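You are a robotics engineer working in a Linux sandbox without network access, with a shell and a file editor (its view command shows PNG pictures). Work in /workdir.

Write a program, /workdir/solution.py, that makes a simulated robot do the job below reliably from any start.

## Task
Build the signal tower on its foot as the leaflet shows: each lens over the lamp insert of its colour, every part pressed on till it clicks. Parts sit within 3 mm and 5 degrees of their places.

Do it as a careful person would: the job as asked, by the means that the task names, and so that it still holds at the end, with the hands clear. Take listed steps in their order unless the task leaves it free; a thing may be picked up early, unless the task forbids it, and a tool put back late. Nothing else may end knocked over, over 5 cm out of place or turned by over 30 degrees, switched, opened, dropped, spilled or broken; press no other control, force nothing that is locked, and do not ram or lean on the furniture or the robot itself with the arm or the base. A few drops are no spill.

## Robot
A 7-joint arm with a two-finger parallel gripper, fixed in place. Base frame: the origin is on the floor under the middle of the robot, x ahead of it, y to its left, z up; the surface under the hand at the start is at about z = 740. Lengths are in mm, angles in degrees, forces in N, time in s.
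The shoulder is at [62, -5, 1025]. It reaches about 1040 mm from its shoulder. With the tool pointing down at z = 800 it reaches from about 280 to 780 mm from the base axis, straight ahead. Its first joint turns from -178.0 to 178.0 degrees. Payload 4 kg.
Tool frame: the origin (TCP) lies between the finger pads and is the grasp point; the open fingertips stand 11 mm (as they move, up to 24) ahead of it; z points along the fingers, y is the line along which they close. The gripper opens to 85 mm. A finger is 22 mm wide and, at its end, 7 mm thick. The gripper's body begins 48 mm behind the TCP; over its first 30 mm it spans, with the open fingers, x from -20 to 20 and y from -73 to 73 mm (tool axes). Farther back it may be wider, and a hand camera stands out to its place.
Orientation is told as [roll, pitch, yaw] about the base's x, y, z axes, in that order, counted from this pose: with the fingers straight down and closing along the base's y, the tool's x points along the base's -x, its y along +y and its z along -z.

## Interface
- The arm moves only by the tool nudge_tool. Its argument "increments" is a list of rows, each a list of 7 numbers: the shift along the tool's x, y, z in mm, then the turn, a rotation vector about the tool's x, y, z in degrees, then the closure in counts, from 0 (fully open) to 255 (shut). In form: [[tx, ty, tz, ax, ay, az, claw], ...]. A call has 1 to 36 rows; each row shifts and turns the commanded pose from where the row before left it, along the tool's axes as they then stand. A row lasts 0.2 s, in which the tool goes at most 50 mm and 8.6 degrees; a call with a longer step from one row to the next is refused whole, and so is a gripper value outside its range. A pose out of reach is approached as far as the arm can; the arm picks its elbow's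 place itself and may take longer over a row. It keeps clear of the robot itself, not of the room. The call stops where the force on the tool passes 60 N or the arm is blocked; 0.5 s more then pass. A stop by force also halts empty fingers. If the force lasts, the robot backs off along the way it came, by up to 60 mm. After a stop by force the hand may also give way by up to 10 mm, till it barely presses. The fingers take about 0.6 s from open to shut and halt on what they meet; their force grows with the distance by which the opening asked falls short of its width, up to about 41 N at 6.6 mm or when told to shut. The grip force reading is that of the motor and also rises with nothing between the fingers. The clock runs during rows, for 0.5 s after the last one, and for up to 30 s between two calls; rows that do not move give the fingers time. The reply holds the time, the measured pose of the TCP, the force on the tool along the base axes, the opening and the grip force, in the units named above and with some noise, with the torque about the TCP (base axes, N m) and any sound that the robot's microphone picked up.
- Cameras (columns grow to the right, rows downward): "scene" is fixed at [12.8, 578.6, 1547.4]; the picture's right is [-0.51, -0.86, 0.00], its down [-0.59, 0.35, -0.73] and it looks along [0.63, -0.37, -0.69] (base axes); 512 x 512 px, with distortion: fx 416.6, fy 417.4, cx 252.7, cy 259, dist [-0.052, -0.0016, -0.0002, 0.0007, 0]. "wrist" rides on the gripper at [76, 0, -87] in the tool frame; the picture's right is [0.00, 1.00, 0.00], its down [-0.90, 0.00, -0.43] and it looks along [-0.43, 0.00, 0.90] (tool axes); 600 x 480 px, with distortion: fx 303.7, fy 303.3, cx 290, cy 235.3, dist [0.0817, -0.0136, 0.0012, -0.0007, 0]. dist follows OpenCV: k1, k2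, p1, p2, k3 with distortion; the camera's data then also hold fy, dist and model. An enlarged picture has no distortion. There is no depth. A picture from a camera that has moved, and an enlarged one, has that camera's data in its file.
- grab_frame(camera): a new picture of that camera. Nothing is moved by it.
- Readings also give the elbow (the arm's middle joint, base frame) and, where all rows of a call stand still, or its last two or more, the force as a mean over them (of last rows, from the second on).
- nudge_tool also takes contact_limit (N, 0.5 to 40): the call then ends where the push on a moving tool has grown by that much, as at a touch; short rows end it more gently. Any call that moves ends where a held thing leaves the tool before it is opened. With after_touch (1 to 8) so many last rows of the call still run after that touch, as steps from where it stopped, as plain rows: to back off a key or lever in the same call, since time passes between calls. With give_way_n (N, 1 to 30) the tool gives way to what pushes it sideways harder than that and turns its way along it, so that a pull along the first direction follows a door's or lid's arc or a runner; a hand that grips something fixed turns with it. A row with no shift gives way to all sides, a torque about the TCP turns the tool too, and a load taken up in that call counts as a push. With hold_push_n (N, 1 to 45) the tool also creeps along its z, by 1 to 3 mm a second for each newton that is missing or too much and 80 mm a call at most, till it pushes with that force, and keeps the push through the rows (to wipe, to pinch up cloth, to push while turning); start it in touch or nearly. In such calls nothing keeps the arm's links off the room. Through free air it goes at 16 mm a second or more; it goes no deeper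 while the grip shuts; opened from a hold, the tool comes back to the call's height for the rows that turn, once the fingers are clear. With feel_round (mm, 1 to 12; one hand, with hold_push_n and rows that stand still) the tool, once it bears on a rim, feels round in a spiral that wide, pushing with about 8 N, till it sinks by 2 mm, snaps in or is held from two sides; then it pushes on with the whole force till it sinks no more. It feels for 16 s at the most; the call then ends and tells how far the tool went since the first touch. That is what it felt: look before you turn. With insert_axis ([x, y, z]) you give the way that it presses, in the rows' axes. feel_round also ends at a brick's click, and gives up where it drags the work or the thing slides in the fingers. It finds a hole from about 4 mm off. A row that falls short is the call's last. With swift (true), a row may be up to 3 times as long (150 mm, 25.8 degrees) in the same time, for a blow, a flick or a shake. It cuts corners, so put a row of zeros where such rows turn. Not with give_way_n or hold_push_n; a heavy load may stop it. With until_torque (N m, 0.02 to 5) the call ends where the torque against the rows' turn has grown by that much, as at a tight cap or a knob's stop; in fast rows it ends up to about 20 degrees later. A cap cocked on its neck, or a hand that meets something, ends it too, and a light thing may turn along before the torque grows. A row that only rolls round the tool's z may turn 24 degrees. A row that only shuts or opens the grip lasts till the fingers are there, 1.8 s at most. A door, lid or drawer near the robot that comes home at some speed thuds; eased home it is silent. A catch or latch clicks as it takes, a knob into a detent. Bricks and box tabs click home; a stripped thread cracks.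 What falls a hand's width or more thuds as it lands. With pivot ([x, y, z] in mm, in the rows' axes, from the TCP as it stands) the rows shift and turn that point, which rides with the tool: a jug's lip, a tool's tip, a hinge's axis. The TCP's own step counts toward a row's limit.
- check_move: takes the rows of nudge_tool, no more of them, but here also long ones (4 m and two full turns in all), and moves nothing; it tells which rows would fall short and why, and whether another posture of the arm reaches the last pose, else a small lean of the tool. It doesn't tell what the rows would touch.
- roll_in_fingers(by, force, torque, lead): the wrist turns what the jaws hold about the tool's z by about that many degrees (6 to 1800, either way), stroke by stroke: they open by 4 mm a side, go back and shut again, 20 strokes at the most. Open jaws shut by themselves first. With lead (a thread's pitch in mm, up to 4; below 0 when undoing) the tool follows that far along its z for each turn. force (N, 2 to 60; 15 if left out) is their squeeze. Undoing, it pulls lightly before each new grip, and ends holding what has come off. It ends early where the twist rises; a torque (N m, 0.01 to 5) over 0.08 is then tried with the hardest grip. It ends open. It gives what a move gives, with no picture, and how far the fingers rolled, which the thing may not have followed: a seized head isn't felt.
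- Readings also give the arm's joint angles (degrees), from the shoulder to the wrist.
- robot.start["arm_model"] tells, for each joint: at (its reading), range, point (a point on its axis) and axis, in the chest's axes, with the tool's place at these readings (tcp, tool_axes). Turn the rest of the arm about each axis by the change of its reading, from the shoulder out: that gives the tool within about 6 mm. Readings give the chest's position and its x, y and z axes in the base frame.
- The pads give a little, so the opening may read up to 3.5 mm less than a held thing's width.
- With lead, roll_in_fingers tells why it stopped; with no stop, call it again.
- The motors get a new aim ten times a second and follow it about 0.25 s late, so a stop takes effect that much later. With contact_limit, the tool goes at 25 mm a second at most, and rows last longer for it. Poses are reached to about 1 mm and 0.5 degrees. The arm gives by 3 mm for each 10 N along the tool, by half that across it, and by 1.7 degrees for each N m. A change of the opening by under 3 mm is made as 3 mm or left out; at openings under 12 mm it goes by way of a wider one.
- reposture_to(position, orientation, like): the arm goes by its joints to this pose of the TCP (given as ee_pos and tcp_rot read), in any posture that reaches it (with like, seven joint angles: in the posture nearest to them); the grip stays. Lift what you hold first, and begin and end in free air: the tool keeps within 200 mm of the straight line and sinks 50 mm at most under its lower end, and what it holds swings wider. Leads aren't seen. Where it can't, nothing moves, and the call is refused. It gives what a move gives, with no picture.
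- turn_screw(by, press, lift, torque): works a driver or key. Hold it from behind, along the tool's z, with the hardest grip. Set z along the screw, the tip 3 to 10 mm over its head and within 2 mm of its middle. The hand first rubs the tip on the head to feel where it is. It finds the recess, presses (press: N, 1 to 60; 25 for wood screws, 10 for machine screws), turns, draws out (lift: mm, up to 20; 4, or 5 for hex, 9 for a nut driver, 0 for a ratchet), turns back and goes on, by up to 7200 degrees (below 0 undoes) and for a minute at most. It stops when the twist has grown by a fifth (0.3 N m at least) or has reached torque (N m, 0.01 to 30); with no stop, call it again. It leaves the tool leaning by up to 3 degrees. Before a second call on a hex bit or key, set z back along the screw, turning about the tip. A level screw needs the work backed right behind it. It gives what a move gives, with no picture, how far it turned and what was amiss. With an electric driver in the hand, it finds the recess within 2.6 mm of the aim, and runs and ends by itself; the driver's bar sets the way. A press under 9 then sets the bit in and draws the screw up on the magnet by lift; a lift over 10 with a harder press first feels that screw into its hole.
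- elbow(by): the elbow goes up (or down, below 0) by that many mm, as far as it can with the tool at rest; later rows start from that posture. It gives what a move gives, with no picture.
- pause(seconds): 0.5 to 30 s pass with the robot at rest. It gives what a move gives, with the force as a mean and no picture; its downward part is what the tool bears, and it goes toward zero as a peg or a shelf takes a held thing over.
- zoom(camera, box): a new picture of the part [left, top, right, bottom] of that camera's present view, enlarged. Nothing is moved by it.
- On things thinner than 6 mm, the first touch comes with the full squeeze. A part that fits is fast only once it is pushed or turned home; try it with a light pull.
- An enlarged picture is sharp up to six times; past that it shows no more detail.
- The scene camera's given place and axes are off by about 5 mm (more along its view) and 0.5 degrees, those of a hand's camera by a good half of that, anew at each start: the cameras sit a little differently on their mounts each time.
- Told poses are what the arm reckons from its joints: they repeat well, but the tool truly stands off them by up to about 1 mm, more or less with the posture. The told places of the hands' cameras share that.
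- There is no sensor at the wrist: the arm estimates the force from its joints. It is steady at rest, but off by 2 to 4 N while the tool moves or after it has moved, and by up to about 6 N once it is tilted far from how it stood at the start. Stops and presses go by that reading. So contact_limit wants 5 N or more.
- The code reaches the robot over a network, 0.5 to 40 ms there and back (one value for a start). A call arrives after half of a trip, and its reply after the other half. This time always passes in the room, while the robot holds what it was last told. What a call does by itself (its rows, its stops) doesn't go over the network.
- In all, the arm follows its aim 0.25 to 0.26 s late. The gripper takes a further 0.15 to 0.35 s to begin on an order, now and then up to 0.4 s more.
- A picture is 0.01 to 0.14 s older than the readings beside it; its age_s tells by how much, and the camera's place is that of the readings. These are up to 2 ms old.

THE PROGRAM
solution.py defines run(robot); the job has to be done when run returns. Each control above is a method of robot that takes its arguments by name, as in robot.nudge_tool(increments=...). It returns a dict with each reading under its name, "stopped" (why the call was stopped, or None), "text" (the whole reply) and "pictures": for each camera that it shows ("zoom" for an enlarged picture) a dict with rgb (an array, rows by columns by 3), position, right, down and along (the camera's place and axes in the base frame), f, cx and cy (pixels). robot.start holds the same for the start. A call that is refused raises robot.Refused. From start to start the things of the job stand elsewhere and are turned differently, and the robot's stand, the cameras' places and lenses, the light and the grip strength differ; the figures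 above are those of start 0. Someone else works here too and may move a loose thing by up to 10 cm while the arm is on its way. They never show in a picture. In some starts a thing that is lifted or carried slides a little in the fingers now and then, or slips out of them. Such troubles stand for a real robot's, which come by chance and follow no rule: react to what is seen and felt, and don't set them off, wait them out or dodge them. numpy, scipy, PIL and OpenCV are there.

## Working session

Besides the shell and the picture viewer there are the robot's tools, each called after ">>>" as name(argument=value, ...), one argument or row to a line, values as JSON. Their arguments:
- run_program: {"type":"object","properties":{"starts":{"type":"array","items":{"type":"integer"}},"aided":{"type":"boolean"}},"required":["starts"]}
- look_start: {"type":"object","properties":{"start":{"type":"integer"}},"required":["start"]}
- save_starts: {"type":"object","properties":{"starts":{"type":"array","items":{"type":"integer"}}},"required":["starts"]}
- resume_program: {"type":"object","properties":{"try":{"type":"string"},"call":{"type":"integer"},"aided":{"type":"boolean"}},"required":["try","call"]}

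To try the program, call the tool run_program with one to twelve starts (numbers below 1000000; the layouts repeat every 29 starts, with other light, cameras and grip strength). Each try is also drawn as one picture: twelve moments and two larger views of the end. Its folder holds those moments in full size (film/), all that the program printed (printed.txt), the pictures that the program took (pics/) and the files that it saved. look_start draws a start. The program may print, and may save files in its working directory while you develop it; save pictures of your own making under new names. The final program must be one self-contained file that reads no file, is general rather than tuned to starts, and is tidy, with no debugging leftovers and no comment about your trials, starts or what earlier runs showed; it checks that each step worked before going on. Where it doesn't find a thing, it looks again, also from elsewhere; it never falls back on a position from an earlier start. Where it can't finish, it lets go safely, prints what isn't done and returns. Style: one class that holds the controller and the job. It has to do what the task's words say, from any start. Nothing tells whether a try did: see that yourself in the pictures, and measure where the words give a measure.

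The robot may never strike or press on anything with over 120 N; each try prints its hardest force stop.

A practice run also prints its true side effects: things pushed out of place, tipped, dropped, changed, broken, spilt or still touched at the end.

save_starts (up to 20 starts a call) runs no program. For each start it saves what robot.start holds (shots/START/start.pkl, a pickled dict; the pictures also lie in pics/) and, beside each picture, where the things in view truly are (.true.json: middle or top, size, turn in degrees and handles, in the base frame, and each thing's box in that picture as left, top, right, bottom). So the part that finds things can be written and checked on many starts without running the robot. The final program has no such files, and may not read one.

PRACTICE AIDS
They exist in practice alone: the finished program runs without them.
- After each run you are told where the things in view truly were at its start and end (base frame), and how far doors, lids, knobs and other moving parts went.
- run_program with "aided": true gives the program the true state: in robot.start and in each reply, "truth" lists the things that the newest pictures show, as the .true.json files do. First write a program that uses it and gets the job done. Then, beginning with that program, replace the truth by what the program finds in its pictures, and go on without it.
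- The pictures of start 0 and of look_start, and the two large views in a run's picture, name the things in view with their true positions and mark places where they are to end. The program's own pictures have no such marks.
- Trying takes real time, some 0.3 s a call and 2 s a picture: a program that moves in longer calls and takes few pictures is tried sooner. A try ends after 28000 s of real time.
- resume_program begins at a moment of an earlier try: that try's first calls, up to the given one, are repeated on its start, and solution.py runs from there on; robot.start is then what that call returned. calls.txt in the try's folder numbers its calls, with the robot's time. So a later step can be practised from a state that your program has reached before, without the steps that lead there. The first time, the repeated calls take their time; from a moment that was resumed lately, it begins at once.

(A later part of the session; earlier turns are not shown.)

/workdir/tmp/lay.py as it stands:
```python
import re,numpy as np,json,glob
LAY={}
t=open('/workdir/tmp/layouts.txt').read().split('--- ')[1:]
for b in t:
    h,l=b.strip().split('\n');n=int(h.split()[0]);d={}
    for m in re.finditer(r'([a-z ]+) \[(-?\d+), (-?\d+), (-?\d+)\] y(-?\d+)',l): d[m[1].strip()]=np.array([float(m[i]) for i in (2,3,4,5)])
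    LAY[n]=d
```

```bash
cat > dev.py <<'E'
# development helpers (not part of the final program)
import json, glob, time, pickle
def dload(f):
    p=json.load(open(f.replace('.png','.json')))
    for k in ['position','right','down','along','dist']:
        if k in p: p[k]=np.array(p[k])
    p['rgb']=cv2.imread(f)[...,::-1].copy(); return p
def overlay(b,view,solids,k=1,gamma=.7):
    im=cv2.resize((255*(view.rgb/255.)**gamma).astype(np.uint8)[...,::-1],None,fx=k,fy=k,interpolation=cv2.INTER_CUBIC).copy()
    for seg,base,axis in solids:
        e=b.edges(view,seg,base,axis,())
        for (u,v),f in zip((e.pixels+.5)*k-.5,e.faint): cv2.circle(im,(int(round(u*16)),int(round(v*16))),16,(255,0,255) if f else (255,255,0),-1,cv2.LINE_AA,4)
    return im
def outline_of(b,view,im,fn,k=1,z=None):
    px=np.mgrid[0:view.size[1]:2,0:view.size[0]:2][::-1].reshape(2,-1).T.astype(float)
    d=fn(b.on_level(view,px,z)).reshape(-1,(view.size[0]+1)//2)
    for c in cv2.findContours((d<.01).astype(np.uint8),cv2.RETR_LIST,cv2.CHAIN_APPROX_NONE)[0]: cv2.polylines(im,[c*2*k],True,(0,0,255),1)
_vo=TowerBuilder.view_of
def _view_of(self,picture):
    v=_vo(self,picture); v.rgb=picture['rgb']; self.last_view=v; return v
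TowerBuilder.view_of=_view_of
E
cat > off1.py <<'E'
exec(open('main.py').read());exec(open('dev.py').read());exec(open('tmp/lay.py').read())
np.set_printoptions(precision=1,suppress=True,linewidth=200)
import sys
class Fake:
    def __init__(s,n): s.start=pickle.load(open(f'shots/{n}/start.pkl','rb'))
    def grab_frame(s,camera): return {'pictures':{'wrist':s.pic}}
    def zoom(s,camera,box): return {'pictures':{'zoom':s.pic}}
def setpose(b,pic):
    c=b.camera_of(pic);b.rotation=c.axes@b.mount.axes.T;b.position=c.eye-b.rotation@b.mount.eye
if __name__=='__main__':
  ims=[]
  for n in map(int,sys.argv[1:]):
    r=Fake(n);b=TowerBuilder(r);fs=sorted(glob.glob(f'runs/016_start{n}/pics/*wrist.png'))[-3:]
    t=time.time();vs=[]
    for f in (fs[1],fs[0],fs[2]):
        r.pic=dload(f);setpose(b,r.pic);b.scan();vs.append(b.last_view)
    b.place_leaflet()
    s=f'{n} t={time.time()-t:.1f} foot {b.foot.base} holder {b.holder is not None} leaflet {b.leaflet}\n  '
    for p in b.parts:
        T=[v for k,v in LAY[n].items() if k.split()[0]==p.name.split()[0] and k.split()[-1]==p.kind][0]
        s+=f'{p.name[0]}{p.kind[0]} '+('MISSING ' if p.base is None else f'{p.base+p.axis*p.height/2-T[:3]} '+(f'{(azimuth(p.axis)-T[3]+45)%90-45:.0f}° ' if p.kind=='insert' else ''))
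    print(s)
    im=overlay(b,vs[0],[(p.segments,p.base,p.axis) for p in b.parts+[b.foot] if p.base is not None])
    if b.leaflet: outline_of(b,vs[0],im,b.leaflet_distance,z=740)
    if b.holder: outline_of(b,vs[0],im,block(*b.holder,760),z=756)
    im[cv2.morphologyEx(vs[0].beyond_hand if hasattr(vs[0],'beyond_hand') else np.ones(im.shape[:2],np.uint8),cv2.MORPH_GRADIENT,np.ones((2,2)))>0]=(0,255,0)
    ims.append(im)
  while len(ims)%3: ims.append(ims[0]*0)
  cv2.imwrite('tmp/m1.png',np.vstack([np.hstack(ims[i:i+3]) for i in range(0,len(ims),3)]))
E
python3 off1.py 9 13 14 17 18 20 22 23 27
```

```text
9 t=5.3 foot [ 632.1 -201.7  740. ] holder True leaflet (array([ 898.6, -362.7,  740. ]), np.float64(-36.00825207908218), np.float64(295.77839564298733))
  bi [ 3.4  5.3 -0.1] 1° bl [ 0.5  4.5 -0. ] gi [-2.  -4.5 -0. ] 3° gl [ 0.4  4.1 -0. ] oi [-3.1 -4.5  0. ] 3° ol [-1.2  4.  -0. ] ri [ 3.3  4.1 -0.1] 4° rl [-1.9  4.9 -0. ] bb [3.5 1.2 0.5] gc [2.5 3.8 0.5] 
13 t=4.0 foot [ 630.  -202.8  740. ] holder True leaflet (array([ 881.7, -206.6,  740. ]), np.float64(-45.48713733792523), np.float64(336.66842780374293))
  bi [ 0.   0.8 -0. ] 0° bl [ 0.4  4.5 -0. ] gi [ 0.2 -1.  -0.1] 2° gl [ 2.4  2.5 -0. ] oi [  2.7 -10.6   0. ] -5° ol [-0.1  2.8 -0. ] ri [ 0.1  2.4 -0.1] -1° rl [-1.3  1.4 -0. ] bb [1.5 2.3 0.5] gc [2.3 0.9 0.5] 
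14 t=4.4 foot [ 663.2 -242.9  740. ] holder True leaflet (array([ 901.2, -393.9,  740. ]), np.float64(-36.88103650979437), np.float64(391.9896158123645))
  bi [-1.7 -2.6 -0. ] 4° bl MISSING gi [-1.6 -3.5 -0.1] -1° gl [ 0.6 -3.2 -0. ] oi [-1.2 -2.1  0. ] 1° ol [-0.6 -2.7 -0. ] ri [-1.3 -2.  -0. ] -2° rl [ 1.  -2.5  0. ] bb [-2.9 -1.4  0.5] gc [-3.1 -2.3  0.5] 
17 t=3.5 foot [641.2  99.  740. ] holder True leaflet (array([876.4, 391.8, 740. ]), np.float64(15.063796872912594), np.float64(279.4909854782711))
  bi [ 0.4 -1.  -0. ] -1° bl [-0.4 -0.6 -0. ] gi [ 3.8 -3.2 -8. ] -1° gl [ 0.3 -1.  -0. ] oi [ 1.6 -1.1 -0. ] -1° ol [2.6 0.7 0. ] ri [ 0.8 -0.6 -0.1] -3° rl MISSING bb [ 2.8 -0.1  0.5] gc [ 1.6 -1.1  0.5] 
18 t=3.7 foot [ 600.  -243.4  740. ] holder True leaflet (array([ 885.4, -370.4,  740. ]), np.float64(-38.2986818286132), np.float64(339.62389129596977))
  bi [ 3.8 -4.6 -0. ] 1° bl [ 5.9 -2.8 -0. ] gi [ -3.1 -11.5  -0. ] 1° gl [ 7. -1. -0.] oi [ 5.  -1.8  0. ] -2° ol [ 8.4 -3.2  0. ] ri [ 5.9 -3.8  0. ] -2° rl [ 7.5 -3.8  0. ] bb [ 5.7 -2.2  0.5] gc [ 5.4 -5.6  0.5] 
20 t=4.7 foot [593.7 149.4 740. ] holder True leaflet (array([853.8, 276. , 740. ]), np.float64(-10.304141332731094), np.float64(260.3307709228785))
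  bi [ 3.3 -2.4 -0.1] -2° bl [ 6.7  0.4 -0. ] gi [ 1.9 -2.6 -0.2] 1° gl [ 3.4  0.5 -0. ] oi [ 1.3 -2.4  0. ] -2° ol [ 5.6 -0.5 -0. ] ri [ 5.5 -0.3 -0. ] 1° rl [ 2.5  1.5 -0. ] bb [ 2.6 -3.   0.5] gc [ 2.1 -1.4  0.5] 
22 t=3.9 foot [643.3 101.3 740. ] holder True leaflet (array([852.1, 229.2, 740. ]), np.float64(10.185129002163213), np.float64(228.40013598918236))
  bi [9.8 9.  0.1] 1° bl [ 3.   2.6 -0. ] gi [ 3.7 -0.2 -0.1] -2° gl [ 4.3  2.1 -0. ] oi [2.2 0.9 0. ] 3° ol [ 3.4  3.  -0. ] ri [ 2.1  1.9 -0. ] -1° rl [ 1.4  2.3 -0. ] bb [2.7 1.3 0.5] gc [1.7 1.8 0.5] 
23 t=4.9 foot [691.1 248.5 740. ] holder True leaflet None
  bi [ 0.9 -2.  -0.1] 4° bl MISSING gi [ 0.7 -5.9 -0.1] 1° gl [ 2.6 -2.7 -0. ] oi [-1.2 -1.2  0. ] -1° ol [ 1.  -1.6  0. ] ri [ 0.7 -1.6 -0. ] -4° rl [ 2.2 -2.7  0. ] bb [ 0.6 -0.7  0.5] gc [ 2.3 -3.3  0.5] 
27 t=5.2 foot [ 301.7 -590.4  740. ] holder True leaflet (array([ 282.5, -924.4,  740. ]), np.float64(-21.997807652350858), np.float64(410.5240844063519))
  bi [ 0.9 -1.8 -0. ] -0° bl [ 2.  -1.4 -0. ] gi [ 0.5 -0.9 -0. ] 2° gl [ 1.9 -0.5 -0. ] oi [ 0.9 -1.2 -0. ] -3° ol [ 3.7 -0.9  0. ] ri [ 2.4 -1.1 -0.1] -2° rl [ 2.2 -1.2 -0. ] bb [ 0.8 -0.5  0.5] gc [ 1.6 -0.2  0.5] 
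```

```bash
cd /workdir && wc -l main.py dev.py off1.py base.py kin.py && sed -n 1,420p main.py
```

```text
  857 main.py
   21 dev.py
   29 off1.py
   46 base.py
   65 kin.py
 1018 total
"""Builds the signal tower on its foot, in the order of the leaflet.

Every part is a solid of revolution, so its pose is a base point and an axis.
Poses come from fitting a part's outline to the edges in the wrist camera's
pictures: on the table, in the fingers and on the tower alike. A part is picked
with a grip that also allows setting it on upright, is set on without force,
and is then pressed home with the fingertips. Lengths are in mm.
"""
from itertools import product
from types import SimpleNamespace as Record

import cv2
import numpy as np
from scipy.ndimage import map_coordinates, maximum_filter
from scipy.spatial.transform import Rotation

# ---------------------------------------------------------------- the parts
ORDER = [(colour, kind) for colour in ("blue", "green", "orange", "red")
         for kind in ("insert", "lens")] + [("black", "buzzer"), ("grey", "cap")]

# Materials. The coloured ones are also the channels of a view, followed by brightness.
MATERIALS = ["blue", "green", "orange", "red", "brass", "black", "grey", "nothing"]
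BRASS, BLACK, GREY, NOTHING = range(4, 8)
HUES = [(-137, 35), (126, 35), (20, 11), (3, 11), (37, 9)]  # middle and half width, degrees

# Outlines as (height, radius, material up to the next point); "own" is the part's colour.
SOCKET = [(-7, 27, "black"), (-7, 22.5, "black"), (-1, 22.5, "black"), (0, 21.5, "black"),
          (0, 9, "black"), (-10, 8, "brass"), (-10, 0, None)]
OUTLINES = {
    "insert": [(0, 0, "grey"), (0, 6, "grey"), (2, 7.5, "grey"), (10, 7.5, "own"),
               (10, 10, "own"), (34, 10, "own"), (35, 9, "own"), (35, 0, None)],
    "lens": [(0, 0, "own"), (0, 27, "own"), (39.5, 27, "black")]
            + [(s + 50, r, m) for s, r, m in SOCKET],
    "buzzer": [(0, 0, "own"), (0, 27, "own"), (30, 27, "own"), (30, 22.5, "own"),
               (36, 22.5, "own"), (37, 21.5, "own"), (37, 0, None)],
    "cap": [(0, 0, "own"), (0, 27, "own"), (14, 27, "own"), (17.5, 17, "own"), (19, 0, None)],
    "foot": [(8, 38, "black"), (12, 38, "black"), (26, 27, "black")]
            + [(s + 53, r, m) for s, r, m in SOCKET],
}
# sink: how deep it enters the part below. band: the heights where the pads may hold it.
# bare: what must stay free of the fingers at its lower end. thumb: opening to press it with.
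KINDS = {
    "insert": Record(height=35, radius=10, middle=22.5, sink=10, band=(11, 34), bare=12.5, thumb=0),
    "lens": Record(height=50, radius=27, middle=25, sink=7, band=(3, 42), bare=5, thumb=24),
    "buzzer": Record(height=37, radius=27, middle=17, sink=7, band=(3, 29), bare=4, thumb=0),
    "cap": Record(height=19, radius=27, middle=8, sink=7, band=(1, 14), bare=2.5, thumb=0),
    "foot": Record(height=53, radius=38, middle=25),
}
PLATE = np.array([55., 45., 8.])  # half length, half width and height of the foot's plate
HOLDER_HEIGHT = 16
LEAFLET = Record(width=420, height=270, lean=np.radians(23))
PRESS_FORCES = (27, 27, 30, 30, 33, 33, 36, 36)  # N, try by try

# ---------------------------------------------------------------- the robot
UP = np.array([0., 0., 1.])
TOOL_DOWN = np.diag([-1., 1., -1.])
FLANGE = np.diag([-1., -1., 1.])
UPPER_ARM, FOREARM, HAND = 420.8, 314.4, 309.5
JOINT_AXES = np.array([[0, 0, 1], [0, 1, 0], [0, 0, -1], [0, 1, 0], [0, 0, -1], [0, 1, 0], [0, 0, -1.]])
JOINT_LIMITS = np.array([170, 120, 170, 141, 170, 113, 170.])
JOINT_GIVE = np.array([1.06, 1.11, .71, .51, .15, .38, 0]) * 1e-6  # rad per N mm
TOOL_GIVE = .28  # mm per N
OPEN = 85.


def unit(v):
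    v = np.asarray(v, float)
    return v / np.linalg.norm(v, axis=-1, keepdims=True)


def turn(axis, degrees):
    return Rotation.from_rotvec(np.multiply.outer(np.radians(degrees), axis)).as_matrix()


def heading(degrees):
    return np.array([np.cos(np.radians(degrees)), np.sin(np.radians(degrees)), 0.])


def azimuth(v):
    return np.degrees(np.arctan2(v[1], v[0]))


def square_to(axis):
    """Two unit vectors square to an axis; the first is level."""
    first = unit(np.cross(UP, axis)) if abs(axis[2]) < .99 else unit(np.cross([0, 1., 0], axis))
    return first, np.cross(axis, first)


def swing(a, b):
    """The shortest rotation that takes direction a to direction b."""
    normal = np.cross(a, b)
    if np.linalg.norm(normal) < 1e-6:
        return np.eye(3) if a @ b > 0 else turn(square_to(a)[0], 180)
    return turn(unit(normal), np.degrees(np.arctan2(np.linalg.norm(normal), a @ b)))


def tool_frame(tilt, towards):
    """The tool leaning from straight down towards an azimuth, with the camera on that side."""
    return turn(UP, towards + 180) @ turn([0, 1., 0], tilt) @ TOOL_DOWN


def segments_of(colour, kind, lift=0.):
    """An outline as rows of (height, radius, next height, next radius, material)."""
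    points = OUTLINES[kind]
    return np.array([[s + lift, r, s2 + lift + 1e-3, r2, MATERIALS.index(colour if m == "own" else m)]
                     for (s, r, m), (s2, r2, _) in zip(points, points[1:])])


def cast_solid(eye, rays, segments, base, axis):
    """The distance and material at which each ray meets a solid of revolution."""
    offset = eye - base
    s0, ds = offset @ axis, (rays @ axis)[:, None]
    s1, r1, s2, r2, material = segments.T
    slope = (r2 - r1) / (s2 - s1)
    reach = r1 + slope * (s0 - s1)
    a = 1 - ds ** 2 - (slope * ds) ** 2
    b = (rays @ offset)[:, None] - s0 * ds - reach * slope * ds
    c = offset @ offset - s0 ** 2 - reach ** 2
    with np.errstate(all="ignore"):
        root = np.sqrt(b * b - a * c)
        t = np.stack([(-b - root) / a, (-b + root) / a])
        share = (s0 + t * ds - s1) / (s2 - s1)
        t = np.where((share >= 0) & (share <= 1) & (t > 0), t, np.inf).min(0)
    depth = t.min(1)
    return depth, np.where(np.isfinite(depth), material[t.argmin(1)], NOTHING).astype(int)


def cast_boxes(eye, rays, boxes):
    """The distance at which each ray meets the first of some axis-aligned boxes."""
    with np.errstate(all="ignore"):
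        t = (boxes[None] - eye) / rays[:, None, None]
    enter, leave = t.min(2).max(2), t.max(2).min(2)
    return np.where((enter < leave) & (enter > 0), enter, np.inf).min(1)


def fingertip(opening):
    """How far the fingertips stand ahead of the TCP."""
    return np.sqrt(57.15 ** 2 - (opening / 2 - 6) ** 2) - 33


def hand_boxes(opening):
    """The fingers and their links as boxes in the tool frame: (lower corner, upper corner)."""
    half, tip = opening / 2, fingertip(opening)
    side = [[(-11, half, tip - 37.5), (11, half + 7, tip)],
            [(-11, half + 7, tip - 37.5), (11, half + 13, tip - 6)],
            [(-14, half, tip - 47), (14, half + 22, tip - 27)],
            [(-19, min(half, 18), tip - 66), (19, min(half + 40, 73), tip - 44)]]
    other = [[(lo[0], -hi[1], lo[2]), (hi[0], -lo[1], hi[2])] for lo, hi in side]
    span = 63 + opening / 8.5
    return np.array(side + other + [[(-20, -span, -100), (20, span, min(tip - 62, -44))]])


def hand_points(opening):
    """Points on the hand, its cameras and the wrist in the tool frame."""
    boxes = [(box, 8) for box in hand_boxes(opening)[[0, 1, 4, 5]]]
    boxes += [(box, 16) for box in hand_boxes(opening)[[2, 3, 6, 7, 8]]]
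    boxes += [(box, 18) for box in np.array([[(-55, -20, -122), (-30, 20, -83)],
                                             [(35, -15, -120), (101, 15, -82)],
                                             [(35, -48, -170), (79, 48, -136)]])]
    points = []
    for (low, high), step in boxes:
        grid = np.array(list(product(*(np.linspace(a, b, int(np.ceil((b - a) / step)) + 1)
                                       for a, b in zip(low, high)))))
        points.append(grid[((grid == low) | (grid == high)).any(1)])
    ring = np.array([heading(a) for a in range(0, 360, 30)])
    points += [ring * (40 if z > -140 else 48) + UP * z for z in range(-80, -330, -22)]
    return np.vstack(points)


def cone(base, axis, length, radius, top_radius=None):
    """A cylinder or cut cone, as the function that gives points' distances from it."""
    slope = 0 if top_radius is None else (top_radius - radius) / length

    def distance(points):
        offset = points - base
        s = offset @ axis
        rho = np.sqrt(np.maximum((offset ** 2).sum(-1) - s ** 2, 0))
        side = (rho - radius - slope * np.clip(s, 0, length)) / np.hypot(1, slope)
        end = np.maximum(-s, s - length)
        return np.hypot(np.maximum(side, 0), np.maximum(end, 0)) + np.minimum(np.maximum(side, end), 0)
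    return distance


def block(middle, yaw, half_length, half_width, top):
    """A block that stands on the table, as the function that gives points' distances from it."""
    along, across = heading(yaw), heading(yaw + 90)

    def distance(points):
        offset = points - middle
        gaps = np.stack([np.abs(offset @ along) - half_length, np.abs(offset @ across) - half_width,
                         points[..., 2] - top])
        return np.linalg.norm(np.maximum(gaps, 0), axis=0) + np.minimum(gaps.max(0), 0)
    return distance


class TowerBuilder:
    """The controller of the arm and the job."""

    def __init__(self, robot):
        self.robot = robot
        self.sounds = []
        self.claw = 0
        self.held = None
        self.read(robot.start)
        self.aim = (self.position, self.rotation)
        self.shoulder = np.array(robot.start["chest position"]) + [60, 0, 0]
        picture = robot.start["pictures"]["wrist"]
        self.mount = self.camera_of(picture)
        self.mount.eye = self.rotation.T @ (self.mount.eye - self.position)
        self.mount.axes = self.rotation.T @ self.mount.axes
        self.mount_shift, self.mount_turn = np.zeros(3), np.zeros(3)
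        self.table = 740.
        scene = self.camera_of(robot.start["pictures"]["scene"])
        self.middle = self.on_level(scene, scene.centre[None], self.table)[0]
        self.white = None
        self.parts = [self.new_part(colour, kind) for colour, kind in ORDER]
        self.foot = self.new_part("black", "foot")
        self.built = []
        self.plate_yaw = self.holder = self.leaflet = None
        self.paper = []
        self.places = []

    @staticmethod
    def new_part(colour, kind):
        return Record(name=f"{colour} {kind}", colour=MATERIALS.index(colour), kind=kind, base=None,
                      axis=None, segments=segments_of(colour, kind), **vars(KINDS[kind]))

    # ------------------------------------------------------------ controller
    def read(self, reply):
        """Takes in the readings of a reply. True if the call ran to its end."""
        self.position = np.array(reply["ee_pos"], float)
        self.rotation = Rotation.from_euler("xyz", reply["tcp_rot"], degrees=True).as_matrix() @ TOOL_DOWN
        self.joints = np.array(reply["joint angles"], float)
        self.opening = float(np.clip(reply["grip_width"], 0, OPEN))
        self.force = np.array(reply.get("mean force", reply["force"]), float)
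        self.sounds.append(str(reply.get("heard", "")))
        stopped = reply["stopped"]
        if stopped:
            self.aim = (self.position, self.rotation)
        if self.held and ("left the tool" in (stopped or "") or self.opening < self.held.width - 8):
            self.held.part.base = None
            self.held = None
        return not stopped

    def move(self, position, rotation=None, speed=150, rest=0, **options):
        """Moves the TCP along a straight line. True if nothing stopped it."""
        start, frame = self.aim
        rotation = frame if rotation is None else rotation
        spin = Rotation.from_matrix(frame.T @ rotation).as_rotvec()
        count = int(np.ceil(max(np.linalg.norm(position - start) / (speed * .2),
                                np.degrees(np.linalg.norm(spin)) / 5, 1)))
        rows = []
        for _ in range(count):
            rows.append([*(frame.T @ (position - start) / count).tolist(),
                         *np.degrees(spin / count).tolist(), self.claw])
            frame = frame @ Rotation.from_rotvec(spin / count).as_matrix()
        rows += [[0] * 6 + [self.claw]] * rest
        self.aim = (position, rotation)
        return all(self.read(self.robot.nudge_tool(increments=rows[i:i + 36], **options))
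                   for i in range(0, len(rows), 36))

    def rise(self, height, speed=100):
        """Goes straight up; a part that drops on the way doesn't end the move."""
        goal = self.aim[0] + UP * height
        return self.move(goal, speed=speed) or self.move(goal, speed=speed)

    def grip(self, opening):
        self.claw = int(np.clip(round((OPEN - opening) * 3), 0, 255))
        self.read(self.robot.nudge_tool(increments=[[0] * 6 + [self.claw]]))

    def heard(self, sound, since):
        return any(sound in entry for entry in self.sounds[since:])

    # ------------------------------------------------------------ kinematics
    def chain(self, joints):
        """For rows of joint angles: every joint's place and axis, and the TCP's pose."""
        joints = np.atleast_2d(joints)
        frame, place = np.eye(3)[None], np.tile(self.shoulder, (len(joints), 1))
        places, axes = [], []
        for i, length in enumerate((0, 0, UPPER_ARM, 0, FOREARM, 0, HAND)):
            frame = frame @ turn(JOINT_AXES[i], joints[:, i])
            places.append(place)
            axes.append(frame @ JOINT_AXES[i])
            place = place + length * frame[:, :, 2]
        return Record(places=np.stack(places, 1), axes=np.stack(axes, 1), tcp=place, tool=frame @ FLANGE)

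    def postures(self, position, rotation):
        """Joint angles that reach a pose, for several places of the elbow, and how awkward each is."""
        wrist = position - HAND * rotation[:, 2] - self.shoulder
        cosine = (wrist @ wrist - UPPER_ARM ** 2 - FOREARM ** 2) / (2 * UPPER_ARM * FOREARM)
        if abs(cosine) > .985:
            return np.zeros((0, 7)), np.zeros(0)
        q3 = np.radians(np.arange(-60, 61, 15))
        q4 = np.full_like(q3, np.arccos(cosine))
        out, side = FOREARM * np.sin(q4) * np.cos(q3), -FOREARM * np.sin(q4) * np.sin(q3)
        level = np.sqrt(np.maximum(wrist[0] ** 2 + wrist[1] ** 2 - side ** 2, 0))
        q1 = np.arctan2(wrist[1], wrist[0]) - np.arctan2(side, level)
        q2 = np.arctan2(level, wrist[2]) - np.arctan2(out, UPPER_ARM + FOREARM * cosine)
        arm = Rotation.from_euler("ZYZ", np.c_[q1, q2, -q3]).as_matrix() @ turn(JOINT_AXES[3], np.degrees(q4))
        m = arm.transpose(0, 2, 1) @ rotation @ FLANGE
        q = np.degrees(np.c_[q1, q2, q3, q4, -np.arctan2(m[:, 1, 2], m[:, 0, 2]),
                             np.arccos(np.clip(m[:, 2, 2], -1, 1)), -np.arctan2(m[:, 2, 1], -m[:, 2, 0])])
        q = q[level > 100]
        q = (np.vstack([q, q * [1, 1, 1, 1, 1, -1, 1] + [0, 0, 0, 0, 180, 0, 180]]) + 180) % 360 - 180
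        q = q[(np.abs(q) < JOINT_LIMITS).all(1) & (q[:, 1] > -5)]
        awkward = (np.abs(q) @ [0, 0, .4, 0, .12, 0, .08] + 2 * np.maximum(np.abs(q) - JOINT_LIMITS + 15, 0).sum(1)
                   + 2.5 * np.maximum(25 - np.abs(q[:, 5]), 0) + 1.5 * np.maximum(38 - q[:, 3], 0))
        return q, awkward

    def posture(self, position, rotation, near, lift=0):
        """The best posture for a pose that can also be reached so much higher, and its cost."""
        q, cost = self.postures(position, rotation)
        if lift and len(q):
            raised, awkward = self.postures(position + UP * lift, rotation)
            if not len(raised):
                return None, np.inf
            apart = np.abs(q[:, None] - raised).max(2)
            cost = np.where(apart.min(1) < 25, np.maximum(cost, awkward[apart.argmin(1)]), np.inf)
        if not np.isfinite(cost).any():
            return None, np.inf
        cost = cost + .12 * np.abs(q - near).max(1)
        return q[cost.argmin()], cost.min()

    def give(self):
        """How far the arm gives, in mm per N, under a force from straight below."""
        chain = self.chain(self.joints)
        jacobian = np.cross(chain.axes[0], chain.tcp[0] - chain.places[0])
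        return jacobian.T @ (JOINT_GIVE * jacobian[:, 2]) + TOOL_GIVE * UP

    # ------------------------------------------------------------ obstacles and travel
    def loose(self):
        """The parts that lie somewhere, known or not."""
        return [p for p in self.parts[len(self.built):] if not (self.held and p is self.held.part)]

    def rim(self):
        """The middle of the face that takes the next part."""
        shells = [p for p in self.built if p.kind != "insert"]
        return self.foot.base + UP * (self.foot.height + sum(p.height - p.sink for p in shells))

    def summit(self):
        """The middle of the tower's highest face."""
        last = self.built[-1] if self.built else None
        return self.rim() + UP * (last.height - last.sink if last and last.kind == "insert" else 0)

    def obstacles(self, without=None):
        """Distance functions of all that stands on the table."""
        things = [cone(p.base, p.axis, p.height, p.radius) for p in self.loose()
                  if p.base is not None and p is not without]
        if self.foot.base is not None:
            base = self.foot.base
            things += [cone(base, UP, 12, 38), cone(base + UP * 12, UP, 14, 38, 27),
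                       cone(base, UP, self.rim()[2] - base[2] - 7, 27),
                       cone(base, UP, self.rim()[2] - base[2], 27 if len(self.built) == len(ORDER) else 22.5),
                       cone(base, UP, self.summit()[2] - base[2], 10)]
        if self.plate_yaw is not None:
            things += [block(self.foot.base, self.plate_yaw, PLATE[0], PLATE[1], self.table + PLATE[2]),
                       block(self.foot.base, self.plate_yaw, PLATE[0] + 23, 12, self.table + PLATE[2])]
        if self.holder:
            things.append(block(*self.holder, self.table + HOLDER_HEIGHT))
        if self.leaflet:
            things.append(self.leaflet_distance)
        return things

    def leaflet_distance(self, points):
        middle, yaw, half_width = self.leaflet
        offset = points - middle
        behind = offset @ heading(yaw)
        return np.max([offset[..., 2] * np.sin(LEAFLET.lean) - behind * np.cos(LEAFLET.lean),
                       np.abs(offset @ heading(yaw + 90)) - half_width,
                       offset[..., 2] - LEAFLET.height], axis=0) - 6

    @staticmethod
    def clearance(points, obstacles):
        return min((distance(points).min() for distance in obstacles), default=np.inf)

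    @staticmethod
    def hull_points(part, base, axis):
        """Points on the cylinder round a part."""
        u, v = square_to(axis)
        ring = np.array([heading(a)[:2] for a in range(0, 360, 30)]) @ [u, v] * part.radius
        return np.vstack([base + axis * s + ring for s in np.linspace(0, part.height, 4)])

    def arm_clearance(self, joints, obstacles):
        """The room that is left round the upper arm and the forearm."""
        places = self.chain(joints).places
        share = np.linspace(0, 1, 9)[:, None, None]
        points = np.concatenate([places[:, i] + share * (places[:, j] - places[:, i]) for i, j in ((0, 3), (3, 5))])
        return min(self.clearance(points, obstacles), points[..., 2].min() - self.table) - 55

    def hop_is_free(self, start, goal, points, obstacles, margin):
        """Whether the straight way in joint angles keeps clear, and near the straight line."""
        steps = int(np.abs(goal - start).max() / 2.5) + 3
        joints = np.linspace(start, goal, steps)
        chain = self.chain(joints)
        if chain.tcp[:, 2].min() < chain.tcp[[0, -1], 2].min() - 30:
            return False
        swept = chain.tcp[:, None] + points @ chain.tool.transpose(0, 2, 1)
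        room = np.min([distance(swept).min(1) for distance in obstacles] + [swept[..., 2].min(1) - self.table], 0)
        away = np.minimum(*(np.linalg.norm(swept - end, axis=2).max(1) + np.maximum(gap, 0) * 5
                            for end, gap in ((swept[0], room[0] - 1), (swept[-1], room[-1] - 1))))
        return (room > np.minimum(margin, away / 6)).all() and self.arm_clearance(joints, obstacles) > 0

    def travel(self, position, rotation, joints):
        """Goes to a pose in a given posture, lifting the arm on the way as far as needed."""
        points = hand_points(self.opening)[::2]
        if self.held:
            points = np.vstack([points, self.hull_points(self.held.part, self.held.base, self.held.axis)])
        obstacles, start, lift = self.obstacles(), self.joints, np.eye(7)[1]
        for first, last in sorted(product((0, 4, 8, 13, 19, 26, 35), repeat=2), key=lambda pair: sum(pair)):
            way = [start] + [q - lift * by for q, by in ((start, first), (joints, last)) if by] + [joints]
            if all(self.hop_is_free(a, b, points, obstacles, 22) for a, b in zip(way, way[1:])):
                break
        else:
            return False
        for q in way[1:-1]:
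            chain = self.chain(q)
            if not self.hop(chain.tcp[0], chain.tool[0], q):
                return False
        return self.hop(position, rotation, joints)
```

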